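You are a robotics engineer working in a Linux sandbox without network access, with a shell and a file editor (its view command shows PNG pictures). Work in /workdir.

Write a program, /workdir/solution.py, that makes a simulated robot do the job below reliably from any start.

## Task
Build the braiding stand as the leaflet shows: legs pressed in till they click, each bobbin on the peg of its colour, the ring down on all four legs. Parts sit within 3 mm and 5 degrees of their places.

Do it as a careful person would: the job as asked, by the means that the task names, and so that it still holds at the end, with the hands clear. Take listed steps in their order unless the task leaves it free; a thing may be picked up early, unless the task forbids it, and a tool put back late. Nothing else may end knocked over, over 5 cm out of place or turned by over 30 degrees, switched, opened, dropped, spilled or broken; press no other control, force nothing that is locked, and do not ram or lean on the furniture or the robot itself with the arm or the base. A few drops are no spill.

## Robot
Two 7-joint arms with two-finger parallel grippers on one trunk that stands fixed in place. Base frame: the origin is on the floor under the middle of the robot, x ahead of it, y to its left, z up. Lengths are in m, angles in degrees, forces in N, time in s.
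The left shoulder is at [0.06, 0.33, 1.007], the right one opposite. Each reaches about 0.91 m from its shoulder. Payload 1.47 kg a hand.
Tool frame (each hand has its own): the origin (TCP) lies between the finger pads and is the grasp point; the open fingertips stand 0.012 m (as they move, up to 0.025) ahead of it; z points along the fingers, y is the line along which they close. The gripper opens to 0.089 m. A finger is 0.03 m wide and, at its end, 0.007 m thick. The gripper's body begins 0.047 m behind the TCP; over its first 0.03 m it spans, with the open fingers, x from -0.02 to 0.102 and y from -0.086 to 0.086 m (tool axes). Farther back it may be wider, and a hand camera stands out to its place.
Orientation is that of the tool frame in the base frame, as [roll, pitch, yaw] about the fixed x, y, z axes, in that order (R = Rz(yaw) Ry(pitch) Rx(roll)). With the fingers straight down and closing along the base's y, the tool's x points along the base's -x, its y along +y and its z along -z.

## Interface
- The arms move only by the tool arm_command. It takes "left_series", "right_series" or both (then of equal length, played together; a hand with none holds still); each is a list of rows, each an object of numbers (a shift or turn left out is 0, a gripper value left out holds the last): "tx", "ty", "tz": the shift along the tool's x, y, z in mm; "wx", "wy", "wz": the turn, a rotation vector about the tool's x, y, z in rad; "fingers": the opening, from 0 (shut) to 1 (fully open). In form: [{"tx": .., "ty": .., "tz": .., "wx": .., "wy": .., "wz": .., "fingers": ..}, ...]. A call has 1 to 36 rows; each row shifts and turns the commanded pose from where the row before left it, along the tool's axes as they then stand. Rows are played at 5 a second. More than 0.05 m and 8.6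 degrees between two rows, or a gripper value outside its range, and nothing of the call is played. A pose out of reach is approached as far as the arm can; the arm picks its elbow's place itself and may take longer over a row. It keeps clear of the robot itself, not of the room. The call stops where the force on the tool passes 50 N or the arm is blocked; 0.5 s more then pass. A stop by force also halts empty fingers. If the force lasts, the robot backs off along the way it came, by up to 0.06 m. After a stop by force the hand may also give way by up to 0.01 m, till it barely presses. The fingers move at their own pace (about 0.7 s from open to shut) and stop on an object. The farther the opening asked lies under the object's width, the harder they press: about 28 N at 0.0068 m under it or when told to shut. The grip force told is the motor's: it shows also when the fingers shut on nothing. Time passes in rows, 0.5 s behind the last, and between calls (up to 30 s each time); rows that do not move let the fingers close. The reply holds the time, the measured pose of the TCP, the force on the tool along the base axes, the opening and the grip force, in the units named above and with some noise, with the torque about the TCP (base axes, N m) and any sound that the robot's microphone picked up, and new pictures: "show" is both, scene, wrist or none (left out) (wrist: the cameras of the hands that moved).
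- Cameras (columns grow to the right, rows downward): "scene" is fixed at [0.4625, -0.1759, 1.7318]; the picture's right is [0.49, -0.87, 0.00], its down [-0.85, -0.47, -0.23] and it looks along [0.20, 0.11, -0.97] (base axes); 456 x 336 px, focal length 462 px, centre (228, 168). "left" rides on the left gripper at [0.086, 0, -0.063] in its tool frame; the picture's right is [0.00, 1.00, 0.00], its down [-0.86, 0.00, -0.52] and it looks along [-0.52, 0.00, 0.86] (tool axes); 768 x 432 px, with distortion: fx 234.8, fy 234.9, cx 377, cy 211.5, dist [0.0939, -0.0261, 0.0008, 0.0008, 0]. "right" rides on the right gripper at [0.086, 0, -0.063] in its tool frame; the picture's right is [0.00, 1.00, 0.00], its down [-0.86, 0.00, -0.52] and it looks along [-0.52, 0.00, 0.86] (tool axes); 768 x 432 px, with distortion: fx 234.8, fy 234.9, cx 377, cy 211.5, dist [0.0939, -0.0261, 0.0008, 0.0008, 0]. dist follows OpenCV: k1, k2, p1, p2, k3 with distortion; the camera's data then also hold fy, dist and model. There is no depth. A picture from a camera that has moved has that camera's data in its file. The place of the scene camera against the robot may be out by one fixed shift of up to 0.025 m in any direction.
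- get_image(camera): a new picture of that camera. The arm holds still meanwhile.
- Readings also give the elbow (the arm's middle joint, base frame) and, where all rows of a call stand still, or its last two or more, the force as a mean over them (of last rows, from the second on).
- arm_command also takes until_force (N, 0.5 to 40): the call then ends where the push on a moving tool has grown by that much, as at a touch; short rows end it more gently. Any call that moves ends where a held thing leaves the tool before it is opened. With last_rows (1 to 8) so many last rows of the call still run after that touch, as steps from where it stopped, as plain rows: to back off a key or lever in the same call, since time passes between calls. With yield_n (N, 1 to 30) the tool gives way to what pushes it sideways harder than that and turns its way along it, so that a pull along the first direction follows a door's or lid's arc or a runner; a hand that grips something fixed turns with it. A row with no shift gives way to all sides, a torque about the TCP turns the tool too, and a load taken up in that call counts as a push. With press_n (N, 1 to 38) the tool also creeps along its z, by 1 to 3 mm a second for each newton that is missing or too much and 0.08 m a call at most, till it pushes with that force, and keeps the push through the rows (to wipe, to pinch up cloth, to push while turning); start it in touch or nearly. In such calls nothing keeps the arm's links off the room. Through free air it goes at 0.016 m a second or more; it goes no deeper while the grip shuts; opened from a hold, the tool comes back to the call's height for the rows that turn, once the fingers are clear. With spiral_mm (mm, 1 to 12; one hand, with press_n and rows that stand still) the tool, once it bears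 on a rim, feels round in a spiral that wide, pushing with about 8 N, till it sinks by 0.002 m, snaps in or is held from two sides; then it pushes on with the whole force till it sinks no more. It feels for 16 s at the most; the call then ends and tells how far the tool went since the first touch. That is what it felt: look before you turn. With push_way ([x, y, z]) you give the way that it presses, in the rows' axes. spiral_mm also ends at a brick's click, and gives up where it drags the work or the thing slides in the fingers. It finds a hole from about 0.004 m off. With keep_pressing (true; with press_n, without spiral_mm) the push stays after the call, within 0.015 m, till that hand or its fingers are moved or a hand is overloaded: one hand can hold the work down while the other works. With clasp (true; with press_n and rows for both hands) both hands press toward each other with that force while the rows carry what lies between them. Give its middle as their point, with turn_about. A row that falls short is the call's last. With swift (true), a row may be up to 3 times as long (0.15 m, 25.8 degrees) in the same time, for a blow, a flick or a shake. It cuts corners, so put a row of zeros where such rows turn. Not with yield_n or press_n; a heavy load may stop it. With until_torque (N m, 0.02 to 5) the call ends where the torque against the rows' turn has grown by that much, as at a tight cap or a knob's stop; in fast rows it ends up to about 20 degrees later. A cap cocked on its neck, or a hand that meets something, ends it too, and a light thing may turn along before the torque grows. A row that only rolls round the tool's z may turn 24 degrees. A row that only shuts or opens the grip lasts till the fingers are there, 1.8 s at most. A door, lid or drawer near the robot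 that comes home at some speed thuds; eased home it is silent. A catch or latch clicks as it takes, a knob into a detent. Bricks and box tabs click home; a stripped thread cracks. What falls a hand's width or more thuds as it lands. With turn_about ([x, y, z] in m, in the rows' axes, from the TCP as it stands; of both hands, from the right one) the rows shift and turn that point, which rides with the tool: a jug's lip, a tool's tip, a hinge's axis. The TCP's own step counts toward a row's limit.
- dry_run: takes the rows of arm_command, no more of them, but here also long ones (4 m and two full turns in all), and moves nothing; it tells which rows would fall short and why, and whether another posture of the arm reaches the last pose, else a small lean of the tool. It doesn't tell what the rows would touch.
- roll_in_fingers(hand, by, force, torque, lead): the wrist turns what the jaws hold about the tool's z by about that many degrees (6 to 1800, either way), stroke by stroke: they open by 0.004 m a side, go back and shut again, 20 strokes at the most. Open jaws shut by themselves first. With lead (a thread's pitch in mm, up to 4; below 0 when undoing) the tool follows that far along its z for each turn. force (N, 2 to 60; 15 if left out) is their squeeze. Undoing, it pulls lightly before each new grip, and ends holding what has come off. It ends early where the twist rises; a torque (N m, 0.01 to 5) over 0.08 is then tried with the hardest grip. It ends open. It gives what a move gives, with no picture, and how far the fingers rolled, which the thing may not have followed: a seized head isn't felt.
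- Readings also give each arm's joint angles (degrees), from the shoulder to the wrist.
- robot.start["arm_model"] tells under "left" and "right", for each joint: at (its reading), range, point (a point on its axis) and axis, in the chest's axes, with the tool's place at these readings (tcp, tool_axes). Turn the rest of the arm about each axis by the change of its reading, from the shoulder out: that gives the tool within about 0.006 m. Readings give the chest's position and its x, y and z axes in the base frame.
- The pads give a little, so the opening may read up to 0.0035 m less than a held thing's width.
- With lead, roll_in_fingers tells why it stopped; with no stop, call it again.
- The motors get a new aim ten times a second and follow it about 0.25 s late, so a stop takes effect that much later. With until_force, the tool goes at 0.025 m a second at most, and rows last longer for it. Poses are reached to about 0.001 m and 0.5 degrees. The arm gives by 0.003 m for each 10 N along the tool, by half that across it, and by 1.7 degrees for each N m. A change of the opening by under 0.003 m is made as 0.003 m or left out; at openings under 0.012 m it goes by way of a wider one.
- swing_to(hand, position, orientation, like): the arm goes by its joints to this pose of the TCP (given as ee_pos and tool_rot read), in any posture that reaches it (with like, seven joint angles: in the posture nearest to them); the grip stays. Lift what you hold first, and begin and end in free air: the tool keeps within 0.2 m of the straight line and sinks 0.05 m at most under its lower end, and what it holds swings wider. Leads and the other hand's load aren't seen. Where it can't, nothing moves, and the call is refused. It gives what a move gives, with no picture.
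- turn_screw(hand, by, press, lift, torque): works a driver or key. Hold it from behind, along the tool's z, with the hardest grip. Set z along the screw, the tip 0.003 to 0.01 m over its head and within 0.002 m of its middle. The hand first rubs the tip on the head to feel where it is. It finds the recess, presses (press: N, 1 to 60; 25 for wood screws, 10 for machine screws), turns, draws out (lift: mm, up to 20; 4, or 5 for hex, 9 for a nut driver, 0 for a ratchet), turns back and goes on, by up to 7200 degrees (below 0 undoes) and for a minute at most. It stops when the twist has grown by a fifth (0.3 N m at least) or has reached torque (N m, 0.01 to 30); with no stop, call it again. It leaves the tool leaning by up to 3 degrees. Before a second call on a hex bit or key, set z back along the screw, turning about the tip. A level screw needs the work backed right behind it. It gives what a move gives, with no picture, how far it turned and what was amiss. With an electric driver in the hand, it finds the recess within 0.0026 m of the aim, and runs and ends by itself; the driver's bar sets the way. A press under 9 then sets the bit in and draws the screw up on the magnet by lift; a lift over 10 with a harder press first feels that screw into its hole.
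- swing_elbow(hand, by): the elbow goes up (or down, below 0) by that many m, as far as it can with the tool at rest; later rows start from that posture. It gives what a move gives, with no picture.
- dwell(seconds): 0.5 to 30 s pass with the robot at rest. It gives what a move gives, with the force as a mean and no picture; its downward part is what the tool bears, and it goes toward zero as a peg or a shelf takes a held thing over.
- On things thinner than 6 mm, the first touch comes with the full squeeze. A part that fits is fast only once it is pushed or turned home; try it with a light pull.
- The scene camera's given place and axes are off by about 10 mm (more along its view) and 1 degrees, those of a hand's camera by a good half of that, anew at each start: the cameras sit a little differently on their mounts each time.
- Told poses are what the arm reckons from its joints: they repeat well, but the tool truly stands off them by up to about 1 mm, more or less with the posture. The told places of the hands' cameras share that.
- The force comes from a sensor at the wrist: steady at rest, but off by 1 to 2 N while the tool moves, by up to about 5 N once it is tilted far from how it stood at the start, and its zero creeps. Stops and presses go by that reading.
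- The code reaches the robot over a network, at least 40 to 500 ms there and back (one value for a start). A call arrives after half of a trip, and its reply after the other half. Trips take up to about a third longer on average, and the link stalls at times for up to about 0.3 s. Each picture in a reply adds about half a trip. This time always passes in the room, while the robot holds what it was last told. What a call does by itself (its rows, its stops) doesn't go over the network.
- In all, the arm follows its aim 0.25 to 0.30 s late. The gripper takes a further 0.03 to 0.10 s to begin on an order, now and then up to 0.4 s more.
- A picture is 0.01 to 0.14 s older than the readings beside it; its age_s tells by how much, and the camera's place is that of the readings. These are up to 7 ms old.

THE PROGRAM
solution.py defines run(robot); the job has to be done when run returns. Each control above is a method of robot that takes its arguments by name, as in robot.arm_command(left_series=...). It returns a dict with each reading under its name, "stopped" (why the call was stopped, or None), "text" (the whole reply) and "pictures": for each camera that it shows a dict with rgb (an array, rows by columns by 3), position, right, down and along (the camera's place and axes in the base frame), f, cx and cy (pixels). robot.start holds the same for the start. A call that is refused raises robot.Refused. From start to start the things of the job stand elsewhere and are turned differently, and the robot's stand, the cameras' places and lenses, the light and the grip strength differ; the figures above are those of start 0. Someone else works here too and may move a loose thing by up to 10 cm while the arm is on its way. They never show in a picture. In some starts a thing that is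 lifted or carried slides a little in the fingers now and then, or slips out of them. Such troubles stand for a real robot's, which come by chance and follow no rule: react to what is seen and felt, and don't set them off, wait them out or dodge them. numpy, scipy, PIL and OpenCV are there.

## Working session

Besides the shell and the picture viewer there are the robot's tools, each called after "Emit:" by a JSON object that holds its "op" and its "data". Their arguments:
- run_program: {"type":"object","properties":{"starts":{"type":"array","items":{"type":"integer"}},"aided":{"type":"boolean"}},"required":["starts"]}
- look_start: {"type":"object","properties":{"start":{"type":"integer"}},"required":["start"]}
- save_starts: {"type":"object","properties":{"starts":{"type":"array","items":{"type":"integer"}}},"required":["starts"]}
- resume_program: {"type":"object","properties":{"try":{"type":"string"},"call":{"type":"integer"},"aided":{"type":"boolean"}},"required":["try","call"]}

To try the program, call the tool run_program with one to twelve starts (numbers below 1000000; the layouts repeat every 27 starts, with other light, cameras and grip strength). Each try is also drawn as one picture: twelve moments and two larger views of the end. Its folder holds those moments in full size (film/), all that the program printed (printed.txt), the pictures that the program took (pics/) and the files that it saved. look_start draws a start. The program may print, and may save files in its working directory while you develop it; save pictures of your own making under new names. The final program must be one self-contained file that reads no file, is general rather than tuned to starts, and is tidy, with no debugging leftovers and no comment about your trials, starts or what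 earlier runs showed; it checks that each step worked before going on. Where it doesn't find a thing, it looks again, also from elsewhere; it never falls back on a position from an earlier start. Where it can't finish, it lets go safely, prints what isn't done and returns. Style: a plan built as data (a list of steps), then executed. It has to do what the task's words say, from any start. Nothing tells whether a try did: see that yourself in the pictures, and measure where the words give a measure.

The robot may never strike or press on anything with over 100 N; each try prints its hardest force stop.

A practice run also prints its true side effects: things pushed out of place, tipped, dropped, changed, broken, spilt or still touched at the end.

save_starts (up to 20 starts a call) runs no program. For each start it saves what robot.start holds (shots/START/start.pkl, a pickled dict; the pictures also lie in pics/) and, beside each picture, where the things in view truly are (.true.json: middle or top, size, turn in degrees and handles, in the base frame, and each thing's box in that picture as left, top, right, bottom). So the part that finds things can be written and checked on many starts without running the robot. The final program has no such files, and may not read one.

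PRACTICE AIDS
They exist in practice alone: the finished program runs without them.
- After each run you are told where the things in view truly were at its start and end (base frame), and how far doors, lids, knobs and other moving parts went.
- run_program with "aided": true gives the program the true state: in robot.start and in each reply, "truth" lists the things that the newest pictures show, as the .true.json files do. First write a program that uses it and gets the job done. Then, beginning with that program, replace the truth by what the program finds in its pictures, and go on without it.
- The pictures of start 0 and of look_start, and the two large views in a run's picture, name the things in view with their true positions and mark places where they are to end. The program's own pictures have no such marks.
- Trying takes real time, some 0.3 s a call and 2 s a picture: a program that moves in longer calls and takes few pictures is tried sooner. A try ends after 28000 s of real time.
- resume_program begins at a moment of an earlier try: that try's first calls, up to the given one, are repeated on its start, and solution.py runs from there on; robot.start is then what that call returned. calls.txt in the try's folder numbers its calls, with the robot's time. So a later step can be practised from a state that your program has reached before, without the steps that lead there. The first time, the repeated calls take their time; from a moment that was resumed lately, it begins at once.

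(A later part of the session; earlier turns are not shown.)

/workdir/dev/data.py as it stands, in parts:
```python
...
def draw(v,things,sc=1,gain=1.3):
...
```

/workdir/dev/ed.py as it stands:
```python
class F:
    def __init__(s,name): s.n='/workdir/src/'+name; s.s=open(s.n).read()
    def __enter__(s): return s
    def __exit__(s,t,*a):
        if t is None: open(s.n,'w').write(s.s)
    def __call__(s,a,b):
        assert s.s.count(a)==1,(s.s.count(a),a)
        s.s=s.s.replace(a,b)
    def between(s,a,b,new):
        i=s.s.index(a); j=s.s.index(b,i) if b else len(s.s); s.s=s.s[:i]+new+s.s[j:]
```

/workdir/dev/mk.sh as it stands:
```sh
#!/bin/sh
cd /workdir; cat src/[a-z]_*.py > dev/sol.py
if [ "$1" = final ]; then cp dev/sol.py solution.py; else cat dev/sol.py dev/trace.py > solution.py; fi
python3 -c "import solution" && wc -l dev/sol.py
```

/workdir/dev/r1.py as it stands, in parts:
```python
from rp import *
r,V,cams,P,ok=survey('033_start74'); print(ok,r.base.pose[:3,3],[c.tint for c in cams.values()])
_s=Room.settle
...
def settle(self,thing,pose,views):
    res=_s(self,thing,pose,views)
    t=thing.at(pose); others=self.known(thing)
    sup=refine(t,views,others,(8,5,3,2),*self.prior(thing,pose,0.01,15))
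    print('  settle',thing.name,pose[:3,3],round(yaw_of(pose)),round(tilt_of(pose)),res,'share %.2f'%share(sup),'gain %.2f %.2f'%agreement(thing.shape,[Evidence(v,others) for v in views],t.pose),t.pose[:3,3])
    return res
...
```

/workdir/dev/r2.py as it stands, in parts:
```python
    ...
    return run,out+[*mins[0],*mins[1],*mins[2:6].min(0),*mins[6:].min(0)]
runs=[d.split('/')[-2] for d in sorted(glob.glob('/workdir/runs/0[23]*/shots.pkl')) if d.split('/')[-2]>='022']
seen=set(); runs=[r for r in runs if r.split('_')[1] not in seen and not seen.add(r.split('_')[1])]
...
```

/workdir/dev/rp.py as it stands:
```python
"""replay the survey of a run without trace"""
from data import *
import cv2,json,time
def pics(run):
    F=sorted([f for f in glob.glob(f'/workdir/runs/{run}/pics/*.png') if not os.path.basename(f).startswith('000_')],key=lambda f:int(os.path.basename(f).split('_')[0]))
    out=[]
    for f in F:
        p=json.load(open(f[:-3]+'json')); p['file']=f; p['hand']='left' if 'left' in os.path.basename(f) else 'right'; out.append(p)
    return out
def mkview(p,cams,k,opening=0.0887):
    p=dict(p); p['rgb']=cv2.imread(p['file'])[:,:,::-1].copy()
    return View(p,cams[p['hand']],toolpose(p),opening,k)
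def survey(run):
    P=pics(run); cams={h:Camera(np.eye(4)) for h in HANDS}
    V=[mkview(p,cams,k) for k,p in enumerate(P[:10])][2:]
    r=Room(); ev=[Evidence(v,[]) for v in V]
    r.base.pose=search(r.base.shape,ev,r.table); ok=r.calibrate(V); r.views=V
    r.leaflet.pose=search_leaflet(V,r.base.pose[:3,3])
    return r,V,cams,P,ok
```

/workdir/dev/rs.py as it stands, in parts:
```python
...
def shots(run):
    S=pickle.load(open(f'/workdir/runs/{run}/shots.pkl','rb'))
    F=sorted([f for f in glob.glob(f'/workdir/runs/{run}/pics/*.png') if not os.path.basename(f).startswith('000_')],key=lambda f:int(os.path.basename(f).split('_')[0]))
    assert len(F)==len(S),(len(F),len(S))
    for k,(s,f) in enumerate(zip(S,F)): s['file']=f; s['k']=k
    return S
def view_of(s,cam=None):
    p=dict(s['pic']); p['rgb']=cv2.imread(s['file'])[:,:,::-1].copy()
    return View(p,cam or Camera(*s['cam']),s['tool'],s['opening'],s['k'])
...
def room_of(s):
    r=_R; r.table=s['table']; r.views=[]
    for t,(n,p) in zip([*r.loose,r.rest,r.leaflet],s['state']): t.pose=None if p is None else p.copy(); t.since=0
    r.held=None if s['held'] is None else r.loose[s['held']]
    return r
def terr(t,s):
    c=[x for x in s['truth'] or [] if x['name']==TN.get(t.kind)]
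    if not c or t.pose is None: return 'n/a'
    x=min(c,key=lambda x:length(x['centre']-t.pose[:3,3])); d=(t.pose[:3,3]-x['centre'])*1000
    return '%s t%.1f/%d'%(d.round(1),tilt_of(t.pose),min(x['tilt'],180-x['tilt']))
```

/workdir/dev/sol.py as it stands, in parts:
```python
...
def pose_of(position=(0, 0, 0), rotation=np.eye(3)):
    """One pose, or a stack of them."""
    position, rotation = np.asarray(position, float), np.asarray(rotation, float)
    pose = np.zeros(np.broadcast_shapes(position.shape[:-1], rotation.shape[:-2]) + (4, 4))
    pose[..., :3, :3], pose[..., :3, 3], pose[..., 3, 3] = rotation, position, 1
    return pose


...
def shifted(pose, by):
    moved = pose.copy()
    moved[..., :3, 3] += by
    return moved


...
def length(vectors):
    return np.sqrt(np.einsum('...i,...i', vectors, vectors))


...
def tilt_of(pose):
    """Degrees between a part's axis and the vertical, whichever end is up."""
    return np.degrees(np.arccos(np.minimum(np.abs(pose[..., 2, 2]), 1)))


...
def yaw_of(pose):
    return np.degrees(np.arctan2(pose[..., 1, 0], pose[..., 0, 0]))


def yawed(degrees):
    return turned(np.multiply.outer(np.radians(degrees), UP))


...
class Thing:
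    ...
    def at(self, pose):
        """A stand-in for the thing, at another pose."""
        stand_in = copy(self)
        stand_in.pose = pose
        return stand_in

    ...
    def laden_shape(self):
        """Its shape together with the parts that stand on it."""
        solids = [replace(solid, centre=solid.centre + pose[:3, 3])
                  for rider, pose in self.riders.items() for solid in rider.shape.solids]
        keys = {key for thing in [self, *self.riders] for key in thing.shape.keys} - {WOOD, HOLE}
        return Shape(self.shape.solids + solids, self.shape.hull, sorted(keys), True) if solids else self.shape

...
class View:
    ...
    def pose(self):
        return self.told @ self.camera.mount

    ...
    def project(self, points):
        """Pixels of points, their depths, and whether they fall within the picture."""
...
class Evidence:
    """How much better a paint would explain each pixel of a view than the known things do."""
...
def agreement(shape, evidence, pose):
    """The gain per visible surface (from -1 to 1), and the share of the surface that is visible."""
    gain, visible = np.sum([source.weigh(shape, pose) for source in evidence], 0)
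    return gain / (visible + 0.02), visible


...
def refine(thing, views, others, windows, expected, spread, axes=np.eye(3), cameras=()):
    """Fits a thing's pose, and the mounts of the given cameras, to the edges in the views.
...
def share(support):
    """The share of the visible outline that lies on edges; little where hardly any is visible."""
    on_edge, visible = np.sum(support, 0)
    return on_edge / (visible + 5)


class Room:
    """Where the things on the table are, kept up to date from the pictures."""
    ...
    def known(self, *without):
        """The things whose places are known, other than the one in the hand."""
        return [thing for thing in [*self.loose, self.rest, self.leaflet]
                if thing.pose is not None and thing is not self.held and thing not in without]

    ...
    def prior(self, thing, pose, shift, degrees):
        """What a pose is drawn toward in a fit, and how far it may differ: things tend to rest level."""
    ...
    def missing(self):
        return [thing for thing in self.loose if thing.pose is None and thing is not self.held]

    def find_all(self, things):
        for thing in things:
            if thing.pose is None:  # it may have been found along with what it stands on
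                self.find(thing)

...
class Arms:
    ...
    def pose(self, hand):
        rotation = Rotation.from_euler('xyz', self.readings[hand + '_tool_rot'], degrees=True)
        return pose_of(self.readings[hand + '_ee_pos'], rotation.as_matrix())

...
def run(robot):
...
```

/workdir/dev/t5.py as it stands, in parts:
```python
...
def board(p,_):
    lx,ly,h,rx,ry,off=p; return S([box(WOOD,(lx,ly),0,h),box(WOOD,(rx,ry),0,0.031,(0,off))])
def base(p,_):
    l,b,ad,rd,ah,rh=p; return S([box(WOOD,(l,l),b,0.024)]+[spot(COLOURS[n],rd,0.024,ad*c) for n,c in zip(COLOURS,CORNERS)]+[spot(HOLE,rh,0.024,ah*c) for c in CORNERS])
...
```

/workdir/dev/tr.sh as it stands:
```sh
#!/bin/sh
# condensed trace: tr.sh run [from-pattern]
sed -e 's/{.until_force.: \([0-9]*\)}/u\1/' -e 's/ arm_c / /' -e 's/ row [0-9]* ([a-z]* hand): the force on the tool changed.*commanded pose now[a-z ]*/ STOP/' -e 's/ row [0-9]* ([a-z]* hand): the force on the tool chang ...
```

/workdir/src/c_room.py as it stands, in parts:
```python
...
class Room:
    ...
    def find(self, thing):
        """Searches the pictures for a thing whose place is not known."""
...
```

```bash
cd /workdir/dev && cat > r3.py <<'E'
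from rp import *
r,V,cams,P,ok=survey('033_start74')
_s=Room.settle
def settle(self,thing,pose,views):
    res=_s(self,thing,pose,views)
    t=thing.at(pose); others=self.known(thing)
    refine(t,views,others,(8,5,3),pose,np.repeat([0.01,0.26],3))
    sup=refine(t,views,others,(3,2),*self.prior(thing,t.pose,0.004,5))
    print('  settle',thing.name,pose[:3,3],round(yaw_of(pose)),round(tilt_of(pose)),res,'share %.2f'%share(sup),'gain %.2f %.2f'%agreement(thing.shape,[Evidence(v,others) for v in views],t.pose),t.pose[:3,3])
    return res
Room.settle=settle
t=time.time(); r.find_all([x for x in r.missing() if x is not r.board]); print(time.time()-t)
for th in r.loose: print(th.name,None if th.pose is None else th.pose[:3,3])
E
python3 r3.py
```

```text
  settle ring [ 0.6336 -0.3642  0.7743] -102 0 True share 0.93 gain 0.91 2.11 [ 0.6325 -0.3631  0.7764]
  settle leg [0.6293 0.1465 0.754 ] -91 85 False share 0.39 gain 0.58 2.49 [0.6303 0.1473 0.749 ]
  settle leg [0.6131 0.1507 0.75  ] 88 89 False share 0.39 gain 0.61 2.42 [0.61   0.1498 0.7472]
  settle leg [0.6573 0.1487 0.7537] 95 86 False share 0.44 gain 0.56 2.51 [0.6571 0.1458 0.7517]
  settle leg [0.6708 0.1464 0.7601] 71 85 False share 0.43 gain 0.58 2.47 [0.6705 0.1452 0.7595]
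  settle leg [0.7143 0.1524 0.7596] 124 79 False share 0.43 gain 0.57 2.28 [0.716  0.1522 0.7602]
  settle leg [0.6166 0.1498 0.7495] 91 90 False share 0.36 gain 0.56 2.16 [0.6152 0.1479 0.749 ]
  settle leg [0.6338 0.145  0.7601] -92 84 False share 0.46 gain 0.58 2.28 [0.6331 0.144  0.7564]
  settle leg [0.6648 0.1516 0.7557] -86 86 False share 0.37 gain 0.60 2.16 [0.6636 0.1523 0.7524]
  settle leg [0.6105 0.1445 0.7627] -94 83 False share 0.45 gain 0.64 2.13 [0.6078 0.1446 0.7576]
  settle leg [0.6815 0.1483 0.7599] -98 80 False share 0.41 gain 0.63 2.07 [0.6824 0.1523 0.7556]
  settle leg [0.6762 0.1557 0.7629] -90 89 False share 0.45 gain 0.63 2.24 [0.6802 0.1553 0.7661]
  settle leg [0.6547 0.1442 0.7598] 88 84 False share 0.46 gain 0.54 2.41 [0.6554 0.1427 0.7578]
  settle leg [0.604  0.1475 0.756 ] 87 83 False share 0.44 gain 0.61 2.32 [0.603  0.1476 0.7509]
  settle leg [0.6297 0.1447 0.7581] -78 85 False share 0.40 gain 0.61 2.40 [0.6319 0.1446 0.755 ]
  settle leg [0.6171 0.1554 0.7633] -99 80 False share 0.35 gain 0.58 2.29 [0.6186 0.1538 0.7621]
  settle leg [0.6132 0.146  0.7533] 90 86 False share 0.40 gain 0.60 2.36 [0.6104 0.1459 0.7522]
  settle leg [0.6631 0.1461 0.7579] 87 85 False share 0.42 gain 0.59 2.51 [0.6646 0.1459 0.7551]
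  settle leg [0.6472 0.1462 0.7506] 101 89 False share 0.40 gain 0.54 2.46 [0.6489 0.1474 0.7485]
  settle leg [0.629  0.1466 0.7559] -128 84 False share 0.41 gain 0.56 2.49 [0.6302 0.1462 0.752 ]
  settle leg [0.6791 0.1533 0.7621] -72 86 False share 0.40 gain 0.59 2.32 [0.6806 0.1534 0.7633]
  settle green bobbin [0.7424 0.1071 0.7703] -97 8 True share 0.76 gain 0.68 1.60 [0.7435 0.1077 0.7713]
  settle blue bobbin [0.6313 0.0875 0.7707] 34 5 True share 0.81 gain 0.62 1.81 [0.6314 0.0859 0.7714]
  settle yellow bobbin [0.7844 0.2289 0.7596] 154 5 True share 0.68 gain 0.51 1.52 [0.7848 0.2284 0.7602]
  settle red bobbin [0.6895 0.0877 0.7696] 97 3 True share 0.74 gain 0.71 1.65 [0.6893 0.0859 0.7712]
49.84994602203369
base [ 0.6881 -0.099   0.7403]
ring [ 0.6325 -0.3631  0.7764]
leg board None
leg None
leg None
leg None
leg None
green bobbin [0.7435 0.1077 0.7713]
blue bobbin [0.6314 0.0859 0.7714]
yellow bobbin [0.7848 0.2283 0.7602]
red bobbin [0.6893 0.0859 0.7712]
```

```bash
cd /workdir/dev && python3 - <<'E'
from ed import F
with F('c_room.py') as f:
    f("""    NEEDED_SHARE = {'base': 0.6, 'board': 0.3, 'ring': 0.6, 'leg': 0.6, 'bobbin': 0.5}
""","""    NEEDED_SHARE = {'base': 0.6, 'board': 0.3, 'ring': 0.6, 'leg': 0.6, 'bobbin': 0.5}
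    NEEDED_GAIN = {'base': 0.1, 'board': 0.02, 'ring': 0.1, 'leg': 0.1, 'bobbin': 0.1}
""")
    f("""        gain, _ = agreement(thing.shape, [Evidence(view, others) for view in views], pose)
        found = quality >= self.NEEDED_SHARE[thing.kind] and gain >= 0.1
""","""        shape = thing.laden_shape() if thing is self.board else thing.shape  # its pale wood alone says little
        gain, _ = agreement(shape, [Evidence(view, others) for view in views], pose)
        found = quality >= self.NEEDED_SHARE[thing.kind] and gain >= self.NEEDED_GAIN[thing.kind]
""")
E
grep -n "settle(" ../src/*.py
cat > r4.py <<'E'
"""board finds in hunt-like windows of views, with legs; and the empty board late in a run"""
from rp import *
r,V,cams,P,ok=survey('033_start74')
for rep in range(3):
    r2=Room(); r2.table=r.table; r2.base.pose=r.base.pose; r2.leaflet.pose=r.leaflet.pose; r2.views=V
    t=time.time(); r2.find_all(r2.missing()); print(round(time.time()-t),[th.name for th in r2.missing()],r2.board.pose[:3,3])
ring=r2.ring.pose; rest=r2.rest.pose
for k0,n in [(10,1),(10,2),(12,2),(14,2),(14,4),(18,2),(20,2),(22,2),(24,2),(18,8)]:
    r2=Room(); r2.table=r.table; r2.base.pose=r.base.pose; r2.leaflet.pose=r.leaflet.pose; r2.ring.pose=ring; r2.rest.pose=rest
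    r2.views=[mkview(P[k],cams,k) for k in range(k0,k0+n)]
    ok=r2.find(r2.board); print(k0,n,ok,None if not ok else (r2.board.pose[:3,3],round(yaw_of(r2.board.pose),1),len(r2.board.riders)))
E
python3 r4.py
```

```text
../src/c_room.py:94:    def settle(self, thing, pose, views):
../src/c_room.py:121:        if thing.last_pose is not None and self.settle(thing, thing.last_pose, views):
../src/c_room.py:129:            if self.settle(thing, pose, views):
../src/c_room.py:144:                if not self.settle(leg, leg.pose, views):
../src/c_room.py:197:        if len(views) > 2 and slant_of(trial.pose) > 2 and self.settle(thing, trial.pose, views):
13 [] [0.6603 0.1199 0.7403]
13 [] [0.6603 0.1199 0.7403]
14 [] [0.6603 0.1199 0.7403]
10 1 True (array([0.6603, 0.1206, 0.7403]), np.float64(-0.1), 3)
10 2 True (array([0.6606, 0.1198, 0.7403]), np.float64(-0.0), 4)
12 2 True (array([0.6613, 0.1193, 0.7403]), np.float64(-0.0), 3)
14 2 True (array([0.66  , 0.12  , 0.7403]), np.float64(-0.5), 4)
14 4 True (array([0.6603, 0.1202, 0.7403]), np.float64(-0.2), 4)
18 2 True (array([0.6589, 0.1189, 0.7403]), np.float64(-1.0), 4)
20 2 True (array([0.66  , 0.12  , 0.7403]), np.float64(-0.9), 4)
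22 2 True (array([0.6597, 0.1202, 0.7403]), np.float64(-1.0), 4)
24 2 True (array([0.6623, 0.1227, 0.7403]), np.float64(2.2), 2)
18 8 True (array([0.6606, 0.1195, 0.7403]), np.float64(-0.1), 4)
```

```bash
cd /workdir/dev && cat > r5.py <<'E'
"""find the empty board late in a run, from the views of the inspection"""
from rs import *
from multiprocessing import Pool
def one(run):
    S=shots(run); out=''
    for ks in ([-4,-3,-2,-1],[-2,-1],[-4,-3]):
        s=S[-1]; r=room_of(s); true=r.board.pose
        if true is None: return run,'n/a'
        r.board.riders={}; r.board.pose=None; r.board.last_pose=None; r.views=[view_of(S[k]) for k in ks]
        ok=r.find(r.board)
        out+='-' if not ok else '+' if length(r.board.pose[:3,3]-true[:3,3])<0.006 and abs((yaw_of(r.board.pose)-yaw_of(true)+180)%360-180)<5 else 'X(%.0f,%.0f)'%(1000*length(r.board.pose[:3,3]-true[:3,3]),(yaw_of(r.board.pose)-yaw_of(true)+180)%360-180)
    return run[4:],out
runs=[d.split('/')[-2] for d in sorted(glob.glob('/workdir/runs/0[23]*/shots.pkl')) if d.split('/')[-2]>='029']
with Pool(2) as p: print(p.map(one,runs,1))
E
time python3 r5.py
```

```text
[('start35', '+X(2,179)+'), ('start36', 'X(4,-180)X(4,-180)X(7,-179)'), ('start37', 'X(228,-75)+X(231,-72)'), ('start38', '+X(2,179)+'), ('start39', '+++'), ('029_start40', 'n/a'), ('start42', 'X(8,-177)X(7,4)X(8,5)'), ('start43', '+++'), ('start36', '+X(7,175)+'), ('start37', '+X(1,180)+'), ('start44', '+++'), ('start48', '+X(9,172)+'), ('start49', 'X(5,177)X(3,178)X(16,177)'), ('start54', '+++'), ('start55', 'X(5,176)X(2,180)+'), ('start56', '+X(2,180)+'), ('start57', '+++'), ('start58', '+++'), ('start59', '+X(4,179)+'), ('start60', '+++'), ('start61', '+++'), ('start62', '+X(0,180)+'), ('start63', '+X(2,180)+'), ('start64', 'X(4,177)X(2,179)X(7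,-0)'), ('start65', '+X(2,180)+'), ('start66', '+X(2,180)+'), ('start67', 'X(3,178)X(1,-180)+'), ('start68', '+++'), ('start69', '+++'), ('start82', '+++')]
real	0m45.504s
user	1m25.229s
sys	0m3.107s
```

```bash
cd /workdir/dev && python3 - <<'E'
from ed import F
with F('c_room.py') as f:
    f("""            if pose is None:
                break
            if self.settle(thing, pose, views):
""","""            if pose is None:
                break
            if thing is self.board and thing.last_pose is not None and pose[:3, 0] @ thing.last_pose[:3, 0] < 0:
                pose = pose @ pose_of(rotation=yawed(180))  # once empty, it looks much the same either way round
            if self.settle(thing, pose, views):
""")
E
sed -i 's/r.board.last_pose=None;/r.board.last_pose=shifted(true,np.r_[0.06,0.07,0]);/; s/    return run\[4:\],out/    return run[4:],out+("" if r.base.pose is not None else " nobase")/' r5.py; time python3 r5.py
```

```text
[('start35', '+++'), ('start36', '+X(93,-1)+'), ('start37', '-+X(227,-73) nobase'), ('start38', '+++'), ('start39', '+++'), ('029_start40', 'n/a'), ('start42', 'X(7,4)X(7,3)X(8,5)'), ('start43', '+++'), ('start36', '+++'), ('start37', '+++'), ('start44', '+++'), ('start48', '+++'), ('start49', '++X(8,0)'), ('start54', '+++'), ('start55', '+++'), ('start56', '+++'), ('start57', '+++'), ('start58', '+++'), ('start59', '+++'), ('start60', '+++'), ('start61', '+++'), ('start62', '+++'), ('start63', '+++'), ('start64', '++X(7,-0)'), ('start65', '+++'), ('start66', '+++'), ('start67', '+++'), ('start68', '+++'), ('start69', '+++'), ('start82', '+++')]
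real	0m51.031s
user	1m36.361s
sys	0m3.478s
```

```bash
cd /workdir/dev && cat > r6.py <<'E'
from rs import *
from multiprocessing import Pool
def one(run):
    S=shots(run); good=[];bad=[]
    for ks in ([-4,-3,-2,-1],[-2,-1],[-4,-3]):
        r=room_of(S[-1]); true=r.board.pose
        if true is None or r.base.pose is None: return None
        r.board.riders={}; V=[view_of(S[k]) for k in ks]; others=r.known(r.board); ev=[Evidence(v,others) for v in V]
        for d,L in (((0,0,0),good),((0.06,0.07,0),bad),((-0.05,0.0,0),bad),((0,0.04,0),bad),((0.02,0.02,0),bad)):
            p=shifted(true,np.array(d,float)); t=r.board.at(p)
            refine(t,V,others,(8,5,3),p,r.prior(r.board,p,0.01,15)[1]); s=share(refine(t,V,others,(3,2),*r.prior(r.board,t.pose,0.004,5)))
            if L is good or length(t.pose[:3,3]-true[:3,3])>0.012: L.append((s,agreement(t.shape,ev,t.pose)[0]))
    return good,bad
runs=[d.split('/')[-2] for d in sorted(glob.glob('/workdir/runs/0[23]*/shots.pkl')) if d.split('/')[-2]>='025']
with Pool(2) as p: R=[x for x in p.map(one,runs,1) if x]
G=np.array([g for x in R for g in x[0]]); B=np.array([g for x in R for g in x[1]]); np.set_printoptions(precision=2)
print(len(G),len(B)); print(np.percentile(G,[0,2,10,50],axis=0)); print(np.percentile(B,[50,90,98,100],axis=0))
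for s in (0.3,0.35,0.4):
    print(s,[(g,round(((G[:,0]>=s)&(G[:,1]>=g)).mean(),2),round(((B[:,0]>=s)&(B[:,1]>=g)).mean(),3)) for g in (0.02,0.1,0.15)])
E
time python3 r6.py
```

```text
168 629
[[0.38 0.17]
 [0.44 0.18]
 [0.51 0.33]
 [0.59 0.49]]
[[ 0.23 -0.04]
 [ 0.45  0.38]
 [ 0.55  0.48]
 [ 0.71  0.56]]
0.3 [(0.02, np.float64(1.0), np.float64(0.242)), (0.1, np.float64(1.0), np.float64(0.219)), (0.15, np.float64(1.0), np.float64(0.194))]
0.35 [(0.02, np.float64(1.0), np.float64(0.202)), (0.1, np.float64(1.0), np.float64(0.189)), (0.15, np.float64(1.0), np.float64(0.17))]
0.4 [(0.02, np.float64(0.99), np.float64(0.161)), (0.1, np.float64(0.99), np.float64(0.151)), (0.15, np.float64(0.99), np.float64(0.143))]
real	1m7.437s
user	2m11.624s
sys	0m1.753s
```

```bash
cd /workdir/dev && python3 - <<'E'
from ed import F
with F('c_room.py') as f:
    f("""    NEEDED_GAIN = {'base': 0.1, 'board': 0.02, 'ring': 0.1, 'leg': 0.1, 'bobbin': 0.1}
""","")
    f("gain >= self.NEEDED_GAIN[thing.kind]","gain >= 0.1")
    f("""        if thing.last_pose is not None and self.settle(thing, thing.last_pose, views):
""","""        if thing.last_pose is not None and thing is not self.board and self.settle(thing, thing.last_pose, views):
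""")
E
cat > r7.py <<'E'
from data import *
n=0
for f in sorted(glob.glob('/workdir/runs/*/shots.pkl')):
    S=pickle.load(open(f,'rb')); n+=1; out=[]
    for name in ('leg board','ring rest','braiding stand base'):
        c=np.array([x['centre'] for s in S for x in s.get('truth') or [] if x['name']==name])
        if len(c) and np.ptp(c,axis=0).max()>0.004: out.append((name,np.ptp(c,axis=0).round(3).tolist()))
    if out: print(f.split('/')[-2],out)
print(n)
E
python3 r7.py; time python3 r5.py; python3 r4.py | head -5; grep -h -E "^ *MISHAP" ../runs/0[23]*/trace.txt | sed -E 's/(green|blue|red|yellow) //' | sort | uniq -c | sort -rn
```

```text
008_start2 [('leg board', [0.004, 0.018, 0.0])]
015_start0 [('braiding stand base', [0.005, 0.005, 0.0])]
015_start2 [('braiding stand base', [0.004, 0.009, 0.0])]
021_start0 [('braiding stand base', [0.008, 0.003, 0.0])]
021_start13 [('braiding stand base', [0.018, 0.011, 0.0])]
021_start5 [('braiding stand base', [0.01, 0.003, 0.0])]
025_start18 [('braiding stand base', [0.002, 0.005, 0.0])]
025_start20 [('leg board', [0.002, 0.005, 0.0]), ('braiding stand base', [0.001, 0.006, 0.0])]
029_start40 [('leg board', [0.008, 0.035, 0.0])]
029_start42 [('leg board', [0.005, 0.007, 0.0])]
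80
[('start35', '+++'), ('start36', '+++'), ('start37', 'X(228,-75)+X(231,-72) nobase'), ('start38', '+++'), ('start39', '+++'), ('029_start40', 'n/a'), ('start42', 'X(8,5)X(7,4)X(8,5)'), ('start43', '+++'), ('start36', '+++'), ('start37', '+++'), ('start44', '+++'), ('start48', '+++'), ('start49', '++X(7,-1)'), ('start54', '+++'), ('start55', '+++'), ('start56', '+++'), ('start57', '+++'), ('start58', '+++'), ('start59', '+++'), ('start60', '+++'), ('start61', '+++'), ('start62', '+++'), ('start63', '+++'), ('start64', '++X(7,-0)'), ('start65', '+++'), ('start66', '+++'), ('start67', '+++'), ('start68', '+++'), ('start69', '+++'), ('start82', '+++')]
12 [] [0.6603 0.1199 0.7403]
12 [] [0.6603 0.1199 0.7403]
13 [] [0.6603 0.1199 0.7403]
10 1 True (array([0.6603, 0.1206, 0.7403]), np.float64(-0.1), 3)
10 2 True (array([0.6606, 0.1198, 0.7403]), np.float64(-0.0), 4)
     49    MISHAP there is no way to bring the leg to its place
     23    MISHAP the bobbin has slipped out of the fingers
     20    MISHAP there is no way to bring the bobbin to its place
     20    MISHAP the leg has slipped out of the fingers
     19    MISHAP the bobbin is not to be found
     14    MISHAP the ring is not to be found
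     12    MISHAP the leg has shifted in the fingers
     11    MISHAP things are not quite as they seemed
     10    MISHAP the ring has slipped out of the fingers
      9    MISHAP the bobbin is not where it was
      8    MISHAP the leg is not where it was
      8    MISHAP the hand was stopped on its way
      6    MISHAP the leg lies otherwise than it seemed to
      6    MISHAP the base is not where it was
      4    MISHAP there is no way to bring the ring to its place
      4    MISHAP the fingers were stopped on the way to the bobbin
      4    MISHAP the bobbin lies otherwise than it seemed to
      3    MISHAP the robot refused: it found no way there; nothing moved
      3    MISHAP the leg has not gone in
      2    MISHAP the hand touched something on its way down
      2    MISHAP the fingers have missed the bobbin
      1    MISHAP the fingertips have missed the leg
      1    MISHAP the fingertips have missed the bobbin
      1    MISHAP the fingers were stopped on the way to the leg
      1    MISHAP the fingers have missed the leg
real	0m42.278s
user	1m18.284s
sys	0m2.921s
```

```bash
cd /workdir && dev/mk.sh && awk 'length>120' dev/sol.py
```

```text
1959 dev/sol.py
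```

Emit:
{"op": "run_program", "data": {"starts": [74,76,77,78], "aided": true}}

```text
start 74: the program ran to its end; ended at 488 s after 272 calls; force stops 0; side effects: none; picture: runs/034_start74/film.png
truly, at the start (base frame, m): braiding stand base middle [0.688, -0.099, 0.763], turned -91.0 degrees; braiding bobbin middle [0.689, 0.086, 0.771], turned 10.0 degrees; braiding bobbin middle [0.784, 0.228, 0.76], turned -178.0 degrees; braiding bobbin middle [0.743, 0.108, 0.771], turned -172.0 degrees; braiding bobbin middle [0.631, 0.086, 0.771], turned -40.0 degrees; braiding ring middle [0.632, -0.363, 0.776], turned -102.0 degrees; stand leg middle [0.573, 0.156, 0.813], turned -90.0 degrees; stand leg middle [0.631, 0.156, 0.813], turned -90.0 degrees; stand leg middle [0.689, 0.156, 0.813], turned -90.0 degrees; stand leg middle [0.747, 0.156, 0.813], turned -90.0 degrees; leg board middle [0.66, 0.12, 0.755], turned -90.0 degrees; spool pack middle [0.572, 0.425, 0.759], turned -95.0 degrees; ring rest middle [0.632, -0.363, 0.753], turned -102.0 degrees; spool pack middle [0.66, 0.425, 0.759], turned -84.0 degrees; spool pack middle [0.572, 0.519, 0.759], turned -86.0 degrees
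truly, at the end (base frame, m): braiding stand base middle [0.688, -0.099, 0.763], turned -91.0 degrees; braiding bobbin middle [0.615, -0.024, 0.784], turned -10.0 degrees; braiding bobbin middle [0.613, -0.172, 0.784], turned 165.0 degrees; braiding bobbin middle [0.761, -0.174, 0.784], turned -170.0 degrees; braiding bobbin middle [0.763, -0.026, 0.784], turned -66.0 degrees; braiding ring middle [0.688, -0.099, 0.858], turned -91.0 degrees; stand leg middle [0.726, -0.139, 0.807], turned -122.0 degrees; stand leg middle [0.727, -0.061, 0.807], turned -109.0 degrees; stand leg middle [0.648, -0.138, 0.807], turned -110.0 degrees; stand leg middle [0.649, -0.06, 0.807], turned -116.0 degrees; spool pack middle [0.572, 0.425, 0.759], turned -95.0 degrees; ring rest middle [0.632, -0.363, 0.753], turned -102.0 degrees; spool pack middle [0.572, 0.519, 0.759], turned -86.0 degrees; spool pack middle [0.66, 0.425, 0.759], turned -84.0 degrees; calculator middle [0.3, -0.58, 0.81], turned 174.0 degrees; mat middle [0.66, 0.472, 0.742], turned -90.0 degrees
The stand is built.

start 76: the program ran to its end; ended at 583 s after 318 calls; force stops 0; side effects: none; picture: runs/034_start76/film.png
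truly, at the start (base frame, m): braiding stand base middle [0.664, -0.11, 0.763], turned -98.0 degrees; braiding bobbin middle [0.689, 0.086, 0.771], turned 10.0 degrees; braiding bobbin middle [0.553, 0.003, 0.758], turned 1.0 degrees; braiding bobbin middle [0.75, 0.053, 0.771], turned 88.0 degrees; braiding bobbin middle [0.631, 0.086, 0.771], turned -40.0 degrees; braiding ring middle [0.629, -0.358, 0.776], turned -68.0 degrees; stand leg middle [0.573, 0.156, 0.813], turned -90.0 degrees; stand leg middle [0.631, 0.156, 0.813], turned -90.0 degrees; stand leg middle [0.689, 0.156, 0.813], turned -90.0 degrees; stand leg middle [0.747, 0.156, 0.813], turned -90.0 degrees; leg board middle [0.66, 0.12, 0.755], turned -90.0 degrees; spool pack middle [0.572, 0.425, 0.759], turned -95.0 degrees; ring rest middle [0.629, -0.358, 0.753], turned -68.0 degrees; spool pack middle [0.66, 0.425, 0.759], turned -84.0 degrees
truly, at the end (base frame, m): braiding stand base middle [0.665, -0.11, 0.763], turned -98.0 degrees; braiding bobbin middle [0.602, -0.026, 0.784], turned -4.0 degrees; braiding bobbin middle [0.581, -0.173, 0.784], turned 123.0 degrees; braiding bobbin middle [0.728, -0.194, 0.784], turned 83.0 degrees; braiding bobbin middle [0.749, -0.047, 0.784], turned -72.0 degrees; braiding ring middle [0.665, -0.11, 0.858], turned -98.0 degrees; stand leg middle [0.709, -0.077, 0.807], turned -117.0 degrees; stand leg middle [0.621, -0.143, 0.807], turned -111.0 degrees; stand leg middle [0.631, -0.066, 0.807], turned -106.0 degrees; stand leg middle [0.698, -0.154, 0.807], turned -128.0 degrees; spool pack middle [0.572, 0.425, 0.759], turned -95.0 degrees; ring rest middle [0.629, -0.358, 0.753], turned -68.0 degrees; spool pack middle [0.572, 0.519, 0.759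], turned -86.0 degrees; spool pack middle [0.66, 0.425, 0.759], turned -84.0 degrees; calculator middle [0.3, -0.58, 0.81], turned 174.0 degrees; mat middle [0.66, 0.472, 0.742], turned -90.0 degrees
check the whole stand: the yellow bobbin is not where it was.
The stand is built.

start 77: the program ran to its end; ended at 489 s after 273 calls; force stops 0; side effects: none; picture: runs/034_start77/film.png
truly, at the start (base frame, m): braiding stand base middle [0.66, -0.1, 0.763], turned -90.0 degrees; braiding bobbin middle [0.689, 0.086, 0.771], turned 10.0 degrees; braiding bobbin middle [0.514, 0.179, 0.76], turned -172.0 degrees; braiding bobbin middle [0.746, 0.033, 0.765], turned 80.0 degrees; braiding bobbin middle [0.631, 0.086, 0.771], turned -40.0 degrees; braiding ring middle [0.64, -0.345, 0.776], turned -93.0 degrees; stand leg middle [0.573, 0.156, 0.813], turned -90.0 degrees; stand leg middle [0.631, 0.156, 0.813], turned -90.0 degrees; stand leg middle [0.689, 0.156, 0.813], turned -90.0 degrees; stand leg middle [0.747, 0.156, 0.813], turned -90.0 degrees; leg board middle [0.66, 0.12, 0.755], turned -90.0 degrees; ring rest middle [0.64, -0.345, 0.753], turned -93.0 degrees; spool pack middle [0.572, 0.425, 0.759], turned -95.0 degrees; spool pack middle [0.66, 0.425, 0.759], turned -84.0 degrees
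truly, at the end (base frame, m): braiding stand base middle [0.66, -0.1, 0.763], turned -90.0 degrees; braiding bobbin middle [0.586, -0.026, 0.784], turned -14.0 degrees; braiding bobbin middle [0.585, -0.174, 0.784], turned 175.0 degrees; braiding bobbin middle [0.733, -0.174, 0.784], turned 174.0 degrees; braiding bobbin middle [0.734, -0.027, 0.784], turned -93.0 degrees; braiding ring middle [0.66, -0.1, 0.858], turned -90.0 degrees; stand leg middle [0.699, -0.061, 0.807], turned -111.0 degrees; stand leg middle [0.621, -0.139, 0.807], turned -118.0 degrees; stand leg middle [0.699, -0.139, 0.807], turned -120.0 degrees; stand leg middle [0.621, -0.061, 0.807], turned -114.0 degrees; spool pack middle [0.572, 0.425, 0.759], turned -95.0 degrees; spool pack middle [0.572, 0.519, 0.759], turned -86.0 degrees; ring rest middle [0.64, -0.345, 0.753], turned -93.0 degrees; spool pack middle [0.66, 0.425, 0.759], turned -84.0 degrees; calculator middle [0.3, -0.58, 0.81], turned 174.0 degrees; mat middle [0.66, 0.472, 0.742], turned -90.0 degrees
put the red bobbin on its peg: the red bobbin is not where it was.
The stand is built.

start 78: the program ran to its end; ended at 567 s after 288 calls; force stops 0; side effects: none; picture: runs/034_start78/film.png
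truly, at the start (base frame, m): braiding stand base middle [0.655, -0.205, 0.763], turned -100.0 degrees; braiding bobbin middle [0.689, -0.014, 0.771], turned 10.0 degrees; braiding bobbin middle [0.579, 0.154, 0.76], turned -97.0 degrees; braiding bobbin middle [0.747, -0.014, 0.771], turned 60.0 degrees; braiding bobbin middle [0.631, -0.014, 0.771], turned -40.0 degrees; braiding ring middle [0.637, -0.459, 0.776], turned -92.0 degrees; stand leg middle [0.573, 0.056, 0.813], turned -90.0 degrees; stand leg middle [0.631, 0.056, 0.813], turned -90.0 degrees; stand leg middle [0.689, 0.056, 0.813], turned -90.0 degrees; stand leg middle [0.747, 0.056, 0.813], turned -90.0 degrees; spool pack middle [0.572, 0.325, 0.759], turned -95.0 degrees; spool pack middle [0.572, 0.419, 0.759], turned -86.0 degrees; spool pack middle [0.66, 0.325, 0.759], turned -84.0 degrees; leg board middle [0.66, 0.02, 0.755], turned -90.0 degrees; mat middle [0.66, 0.372, 0.742], turned -90.0 degrees; spool pack middle [0.66, 0.419, 0.759], turned -92.0 degrees
truly, at the end (base frame, m): braiding stand base middle [0.655, -0.205, 0.763], turned -100.0 degrees; braiding bobbin middle [0.596, -0.12, 0.784], turned 14.0 degrees; braiding bobbin middle [0.569, -0.265, 0.784], turned -129.0 degrees; braiding bobbin middle [0.715, -0.291, 0.784], turned 82.0 degrees; braiding bobbin middle [0.741, -0.146, 0.784], turned -69.0 degrees; braiding ring middle [0.655, -0.205, 0.858], turned -100.0 degrees; stand leg middle [0.687, -0.251, 0.807], turned -107.0 degrees; stand leg middle [0.624, -0.16, 0.807], turned -99.0 degrees; stand leg middle [0.7, -0.174, 0.807], turned -63.0 degrees; stand leg middle [0.61, -0.237, 0.807], turned -116.0 degrees; spool pack middle [0.572, 0.325, 0.759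], turned -95.0 degrees; spool pack middle [0.572, 0.419, 0.759], turned -86.0 degrees; spool pack middle [0.66, 0.325, 0.759], turned -84.0 degrees; spool pack middle [0.66, 0.419, 0.759], turned -92.0 degrees; ring rest middle [0.637, -0.459, 0.753], turned -92.0 degrees; mat middle [0.66, 0.372, 0.742], turned -90.0 degrees
put the red bobbin on its peg: the red bobbin has slipped out of the fingers.
The stand is built.
```

```bash
cd /workdir; dev/tr.sh 034_start76 | awk '/== check the whole/,0' | cut -c1-330; dev/tr.sh 034_start77 | awk '/== put the red/,/== check the legs/' | grep -E "look|find|MISHAP|CHOOSE" | cut -c1-200
```

```text
== check the whole stand
266 496s r 2 [.6706 -.0571 .9401|-7.8 9.5 -0.7] o77.2 F [0.5 -0.2 -0.1]
267 499s r 9 [.5244 -.1908 .9401|-4.6 51.8 -0.3] o88.7 F [1.2 -0.6 -0.6]
 look 66 base err[-0.1 0.5 0.9] t0.0/0 y-0.1; ?leg err[-0.1 0.5 -0.8] t0.0/0; leg err[-0.2 0.6 -0.8] t0.0/0; ?leg err[-0.1 0.5 -0.6] t0.0/0; ?leg err[0.8 0.5 -1.1] t0.0/0; green bobbin err[-0.1 0.6 2.1] t0.0/0; ?blue bobbin err[-0.3 0.6 1. ] t0.0/0; yellow bobbin err[-1. 1.5 0.1] t0.0/0; red bobbin err[-0.2 0.4 1. ] t0.0/0; ring
270 501s r 2 [.5247 -.1902 .9506|-4.5 51.9 -0.3] o88.7 F [1. -0.5 -0.7]
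271 505s r 12 [.6644 -.4010 .9508|64.9 55.0 0.0] o88.7 F [0.7 -0.7 0.7] J [99 -85 -86 97 -40 58 -58] 
 look 67 base err[-0.3 -0.3 0.2] t0.0/0 y0.1; leg err[-0.1 -0.2 -1.5] t0.0/0; ?leg err[-0.5 -0.1 -1.5] t0.0/0; leg err[-0.2 -0.6 -1.3] t0.0/0; ?leg err[0.5 -0.5 -1.8] t0.0/0; green bobbin err[0. -0. -0.2] t0.0/0; ?blue bobbin err[-0.7 -0. 0.3] t0.0/0; yellow bobbin err[-1. 0.3 -1. ] t0.0/0; ?red bobbin err[-0.7 -0.7 0.3] t0.0/0;
273 507s r 4 [.6643 -.4010 1.0208|64.8 54.9 -0.1] o88.7 F [0.7 -1.1 0.4]
274 510s swing r 0 [.4600 -.3600 1.0197|15.0 35.0 0.1] o88.7 F [1. -0.4 -0.3] J [-9 -36 1 153 26 33 -42] 
276 514s l 15 [.5242 -.0308 1.0189|4.6 51.9 0.3] o88.7 F [0. -0.3 0. ] J [-53 -50 89 122 22 22 39] 
 look 68 base err[-0.5 1. 0.5] t0.0/0 y0.0; ?leg err[-0.3 1.1 -1.2] t0.0/0; ?leg err[-0.5 1.2 -1.2] t0.0/0; ?leg err[-0.4 0.9 -1. ] t0.0/0; ?leg err[0.4 0.9 -1.5] t0.0/0; ?green bobbin err[-0.2 1.3 0.2] t0.0/0; ?blue bobbin err[-0.7 1.2 0.6] t0.0/0; ?yellow bobbin LOST; red bobbin err[-0.7 0.8 0.3] t0.0/0; ring err[-0.4 1. 1.3] 
 MISHAP the yellow bobbin is not where it was
 find 1 yellow bobbin LOST
279 518s l 12 [.6344 -.0404 1.0185|-45.1 24.9 0.1] o88.7 F [-0.3 -0.4 0.1] J [-115 -29 136 85 34 51 -32] 
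 look 69 
 find 2 yellow bobbin err[-1. 2.3 1. ] t10.6/0
 CHOOSE yellow bobbin right cost 4.8 final [.5740 -.1806 .7992|31.0 56.8 13.7] [.5728 -.1768 .8002|30.0 50.0 -0.0] .0356
281 522s swing l 0 [.4604 .3605 1.0198|-14.9 35.1 -0.2] o88.7 F [0.3 -0.4 -0.2] J [-10 -36 1 153 26 33 -42] 
283 524s r 9 [.5800 -.1874 1.0213|31.1 56.7 13.6] o52.7 F [0.9 -0.7 0.4]
 look 70 yellow bobbin err[-1.6 0.2 0.6] t0.0/0
285 532s r 9 u6 [.5803 -.1871 .8689|31.1 56.7 13.5] o52.7 F [0.9 -0.9 0.3]
 look 71 yellow bobbin err[-1.4 0.1 0.6] t0.0/0
287 534s r 5 [.5735 -.1793 .8603|38.9 50.1 0.3] o52.7 F [1. -0.9 0. ]
288 537s r 4 u6 [.5738 -.1811 .8001|38.8 50.1 0.3] o52.7 F [0.9 -0.8 0.4]
289 538s r 1 [.5731 -.1803 .8001|39.5 50.2 -0.4] o35.7 F [0.6 -0.2 0.2]
290 540s r 6 [.5735 -.1806 .8500|39.4 50.2 -0.4] o35.7 F [1.1 -0.8 -0.4]
 held 72 False yellow bobbin err[-0.7 -0.3 0.3] t0.3/0 chg [0.6 0.5 -0. -0. -0. -0. ]
 look 72 
 CHOOSE yellow bobbin right cost 0.7 final [.5735 -.1806 .8500|39.4 50.2 -0.4] [.5736 -.1791 .8002|43.6 50.0 -0.0] .0357
293 543s r 7 [.5736 -.1793 .9307|43.7 49.9 -0.1] o35.7 F [0.8 -0.8 -0.1]
 held 73 False yellow bobbin err[-1.2 -0.4 -0. ] t0.1/0 chg [0. 0. 0. 0. 0. 0.]
 look 73 base err[-0.7 0.2 0.7] t0.0/0 y-0.0
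295 548s r 6 u6 [.5736 -.1792 .8498|43.7 49.9 -0.1] o35.7 F [1.1 -0.7 0. ]
 held 74 False yellow bobbin err[-0.8 -0.9 0.1] t0.1/0 chg [-0.6 -0.6 0. 0. 0. 0. ]
 look 74 base err[-1.1 -0. 1.1] t0.0/0 y0.0
 slide_in [.5734 -.1795 .8008|43.6 50.0 -0.0]
297 550s r 2 u5 [.5732 -.1788 .8327|43.8 49.9 -0.1] o35.7 F [1. -0.8 0.1]
298 553s r 31 u8 [.5733 -.1801 .8001|44.0 50.2 -0.3] o35.7 F [0.7 -1.3 1.1] J STOP
299 554s r 1 [.5733 -.1800 .8000|44.0 50.2 -0.3] o42.5 F [0.9 -0.6 0.2]
300 556s r 5 [.5736 -.1795 .8698|43.9 50.2 -0.3] o42.5 F [0.7 -0.9 0.1]
 look 75 base err[-0.7 -0.8 1.1] t0.0/0 y0.0; yellow bobbin err[-0.5 -1. 1.1] t0.0/0
303 558s r 4 [.5738 -.1800 .9406|43.9 50.2 -0.3] o42.5 F [1.1 -0.7 0.2]
304 562s r 9 [.5247 -.1904 .9400|-4.9 51.8 0.0] o88.4 F [1.6 -0.5 -0.5]
 look 76 base err[0. 0.8 0.7] t0.0/0 y-0.0; ?leg err[0.1 0.9 -0.9] t0.0/0; leg err[-0.1 0.9 -1. ] t0.0/0; ?leg err[0.1 0.7 -0.8] t0.0/0; ?leg err[0.9 0.7 -1.3] t0.0/0; green bobbin err[0.2 1. 1.8] t0.0/0; ?blue bobbin err[-0.2 0.9 0.8] t0.0/0; yellow bobbin err[0.2 0.6 0.4] t0.0/0; red bobbin err[-0.1 0.6 0.7] t0.0/0; ring err[0
307 564s r 2 [.5243 -.1898 .9504|-4.8 51.8 0.0] o88.4 F [1.4 -0.5 -0.6]
308 567s r 12 [.6640 -.4012 .9499|65.3 54.9 -0.5] o88.4 F [0.9 -1. 0.8] J [110 -42 -120 99 24 51 -99] 
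 look 77 base err[-0.6 0.1 0.4] t0.0/0 y0.1; leg err[-0.4 0.2 -1.2] t0.0/0; ?leg err[-0.7 0.2 -1.3] t0.0/0; leg err[-0.4 -0.1 -1.1] t0.0/0; ?leg err[0.3 -0.1 -1.6] t0.0/0; green bobbin err[-0.3 0.4 0.3] t0.0/0; ?blue bobbin err[-0.9 0.3 0.5] t0.0/0; yellow bobbin err[-0.3 -0.3 0.3] t0.0/0; ?red bobbin err[-0.9 -0.3 0.5] t0.0/0; 
310 569s r 4 [.6641 -.4001 1.0211|65.2 54.9 -0.5] o88.4 F [0.9 -0.8 0.4]
311 572s swing r 0 [.4594 -.3601 1.0197|15.2 35.0 -0.2] o88.4 F [1. -0.8 -0.2] J [-10 -37 1 153 26 33 -41] 
313 576s l 15 [.5250 -.0308 1.0201|5.5 52.0 -0.4] o88.7 F [0.2 -0.4 -0.2] J [-53 -50 88 122 22 22 39] 
 look 78 base err[-0.6 0.6 0.5] t0.0/0 y0.1; ?leg err[-0.5 0.7 -1.1] t0.0/0; ?leg err[-0.7 0.8 -1.2] t0.0/0; ?leg err[-0.5 0.5 -1. ] t0.0/0; ?leg err[0.2 0.5 -1.4] t0.0/0; ?green bobbin err[-0.4 0.9 0.4] t0.0/0; blue bobbin err[-0.9 0.9 0.9] t0.0/0; ?yellow bobbin err[-0.4 0.4 0.5] t0.0/0; red bobbin err[-0.9 0.4 0.5] t0.0/0; ri
316 580s l 11 [.6651 .1808 1.0198|-64.8 55.0 -0.3] o88.7 F [0.5 -0.1 -0.1] J [-65 58 87 110 -21 31 -49] 
 look 79 base err[-0.5 0.1 0.5] t0.0/0 y0.0; ?leg err[-0.4 0.1 -1.2] t0.0/0; ?leg err[-0.6 0.2 -1.2] t0.1/0; ?leg err[-0.4 -0.1 -1.1] t0.0/0; leg err[0.4 -0. -1.5] t0.0/0; ?green bobbin err[-0.3 0.3 0.3] t0.0/0; blue bobbin err[-0.7 0.3 1.4] t0.0/0; ?yellow bobbin err[-0.3 -0.1 0.4] t0.0/0; red bobbin err[-0.7 -0.2 0.6] t0.0/0; 
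 misfits [0. -1.7 0. ] [0. -1.7 0. ] [0. -1.5 0. ] [0. -2. 0.] [0. -0.1 0. ] [0. 0.9 0. ] [0. -0.1 0. ] [0. 0.1 0. ] [0. 0.6 0.1] clicked 4
== take the hands away
318 583s swing l 0 [.4595 .3593 1.0204|-15.0 35.2 0.2] o88.7 F [0.1 -0.3 -0.4] J [-10 -37 1 153 26 33 -41] 
real 757.887622833252 cpu 105.605390864
 CHOOSE red bobbin left cost 4.4 final [.6793 .0873 .7809|12.1 56.4 0.0] [.5814 -.0237 .7975|-29.9 40.0 -0.1] .0356
 look 48 ?red bobbin LOST LOST red bobbin
 MISHAP the red bobbin is not where it was
 find 1 red bobbin LOST
 look 49 
 find 2 red bobbin err[-0.9 -0. -0.5] t0.0/0
 CHOOSE red bobbin left cost 2.5 final [.6850 .0868 .7863|-15.0 40.0 0.0] [.5814 -.0237 .7975|-29.9 40.0 -0.1] .0356
 look 50 red bobbin err[-1.1 -0.1 -0.5] t0.0/0
 look 51 red bobbin err[-1.3 0. -0.5] t0.0/0
 look 52 
 CHOOSE red bobbin left cost 0.4 final [.6837 .0868 .8362|-14.8 40.0 -0.1] [.5816 -.0233 .7975|-38.4 40.0 -0.1] .0356
 look 53 base err[-1.6 0.7 -2. ] t0.1/0 y-0.0
 look 54 base err[-1.6 0.6 -1.9] t0.0/0 y0.0; red bobbin err[-1.8 0.8 -0.4] t0.0/0
```

```bash
cd /workdir && dev/tr.sh 034_start77 | grep -E "red bobbin" | head -5 | cut -c1-200; cat dev/u1.py; cd dev; cat > r8.py <<'E'
from rs import *
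def show(run,k,idx,out):
    S=shots(run); s=S[k]; r=room_of(s); v=view_of(s); t=r.loose[idx]; others=r.known(t)
    g=agreement(t.shape,[Evidence(v,others)],t.pose); tr=copy(t); sup=refine(tr,[v],others,(6,4,3,2),*r.prior(t,t.pose,0.002,2))
    print(run,t.name,terr(t,s),g,sup,share(sup),terr(tr,s))
    im=draw(v,r.known(r.leaflet,r.rest),4); c=(v.project(t.pose[:3,3][None])[0][0]*4).astype(int)
    x,y=np.clip(c[0]-300,0,im.shape[1]-600),np.clip(c[1]-250,0,im.shape[0]-500)
    return im[y:y+500,x:x+600]
cv2.imwrite('../v/l1.png',np.hstack([show('034_start76',68,9,0),show('034_start77',48,10,0)]))
E
python3 r8.py
```

```text
 find 8 red bobbin err[-0.9 0.1 -0.5] t0.0/0
 look 22 LOST base LOST leg LOST leg LOST red bobbin
 find 3 red bobbin LOST
 find 4 red bobbin err[-2.3 2.8 -4.3] t16.4/0
== put the red bobbin on its peg
from rs import *
np.set_printoptions(precision=1,suppress=True,linewidth=200)
S=shots('031_start55'); ims=[]
for k,ks in ((36,37),(38,38),(43,45),(44,45),(45,46),(46,46)):
    s=S[k]; v=view_of(s); r=room_of(S[ks]); t=r.bobbins['green']
    px=v.project(t.pose[:3,3][None])[0][0]; d=length(t.pose[:3,3]-v.eye); h=int(0.045*v.focal/d)
    M=np.array([[130/h,0,130-px[0]*130/h],[0,130/h,130-px[1]*130/h]])
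    im=cv2.warpAffine(v.rgb[:,:,::-1],M,(260,260),flags=cv2.INTER_CUBIC); 
    im2=cv2.warpAffine((255*np.dstack([v.matches[TABLE],v.matches[GREEN],v.matches[WOOD]]).astype(float)).astype(np.uint8),M,(260,260))
    for p in visible_outline(t,v,r.known(t))[1]: cv2.circle(im,tuple((M@np.r_[p,1]).astype(int).tolist()),1,(255,255,0),-1)
    ims.append(np.vstack([im,im2])); print(k,terr(t,s),[ (x['centre'],x['tilt']) for x in s['truth'] if x['name']=='braiding bobbin' and length(x['centre']-t.pose[:3,3])<0.03])
cv2.imwrite('/workdir/v/u.png',np.hstack(ims))
034_start76 yellow bobbin [-1.   0.3 -1. ] t0.0/0 (np.float64(0.04101979298907766), np.float64(0.06703608647789852)) [[17 33]] 0.4473684210526316 [-1.1 -0.5  0.3] t0.0/0
034_start77 red bobbin [-2.3  2.8 -4.3] t16.4/0 (np.float64(-0.30717830979966165), np.float64(0.12792800372386215)) [[55 77]] 0.6707317073170732 [ 2.9  1.  -3. ] t13.5/0
```

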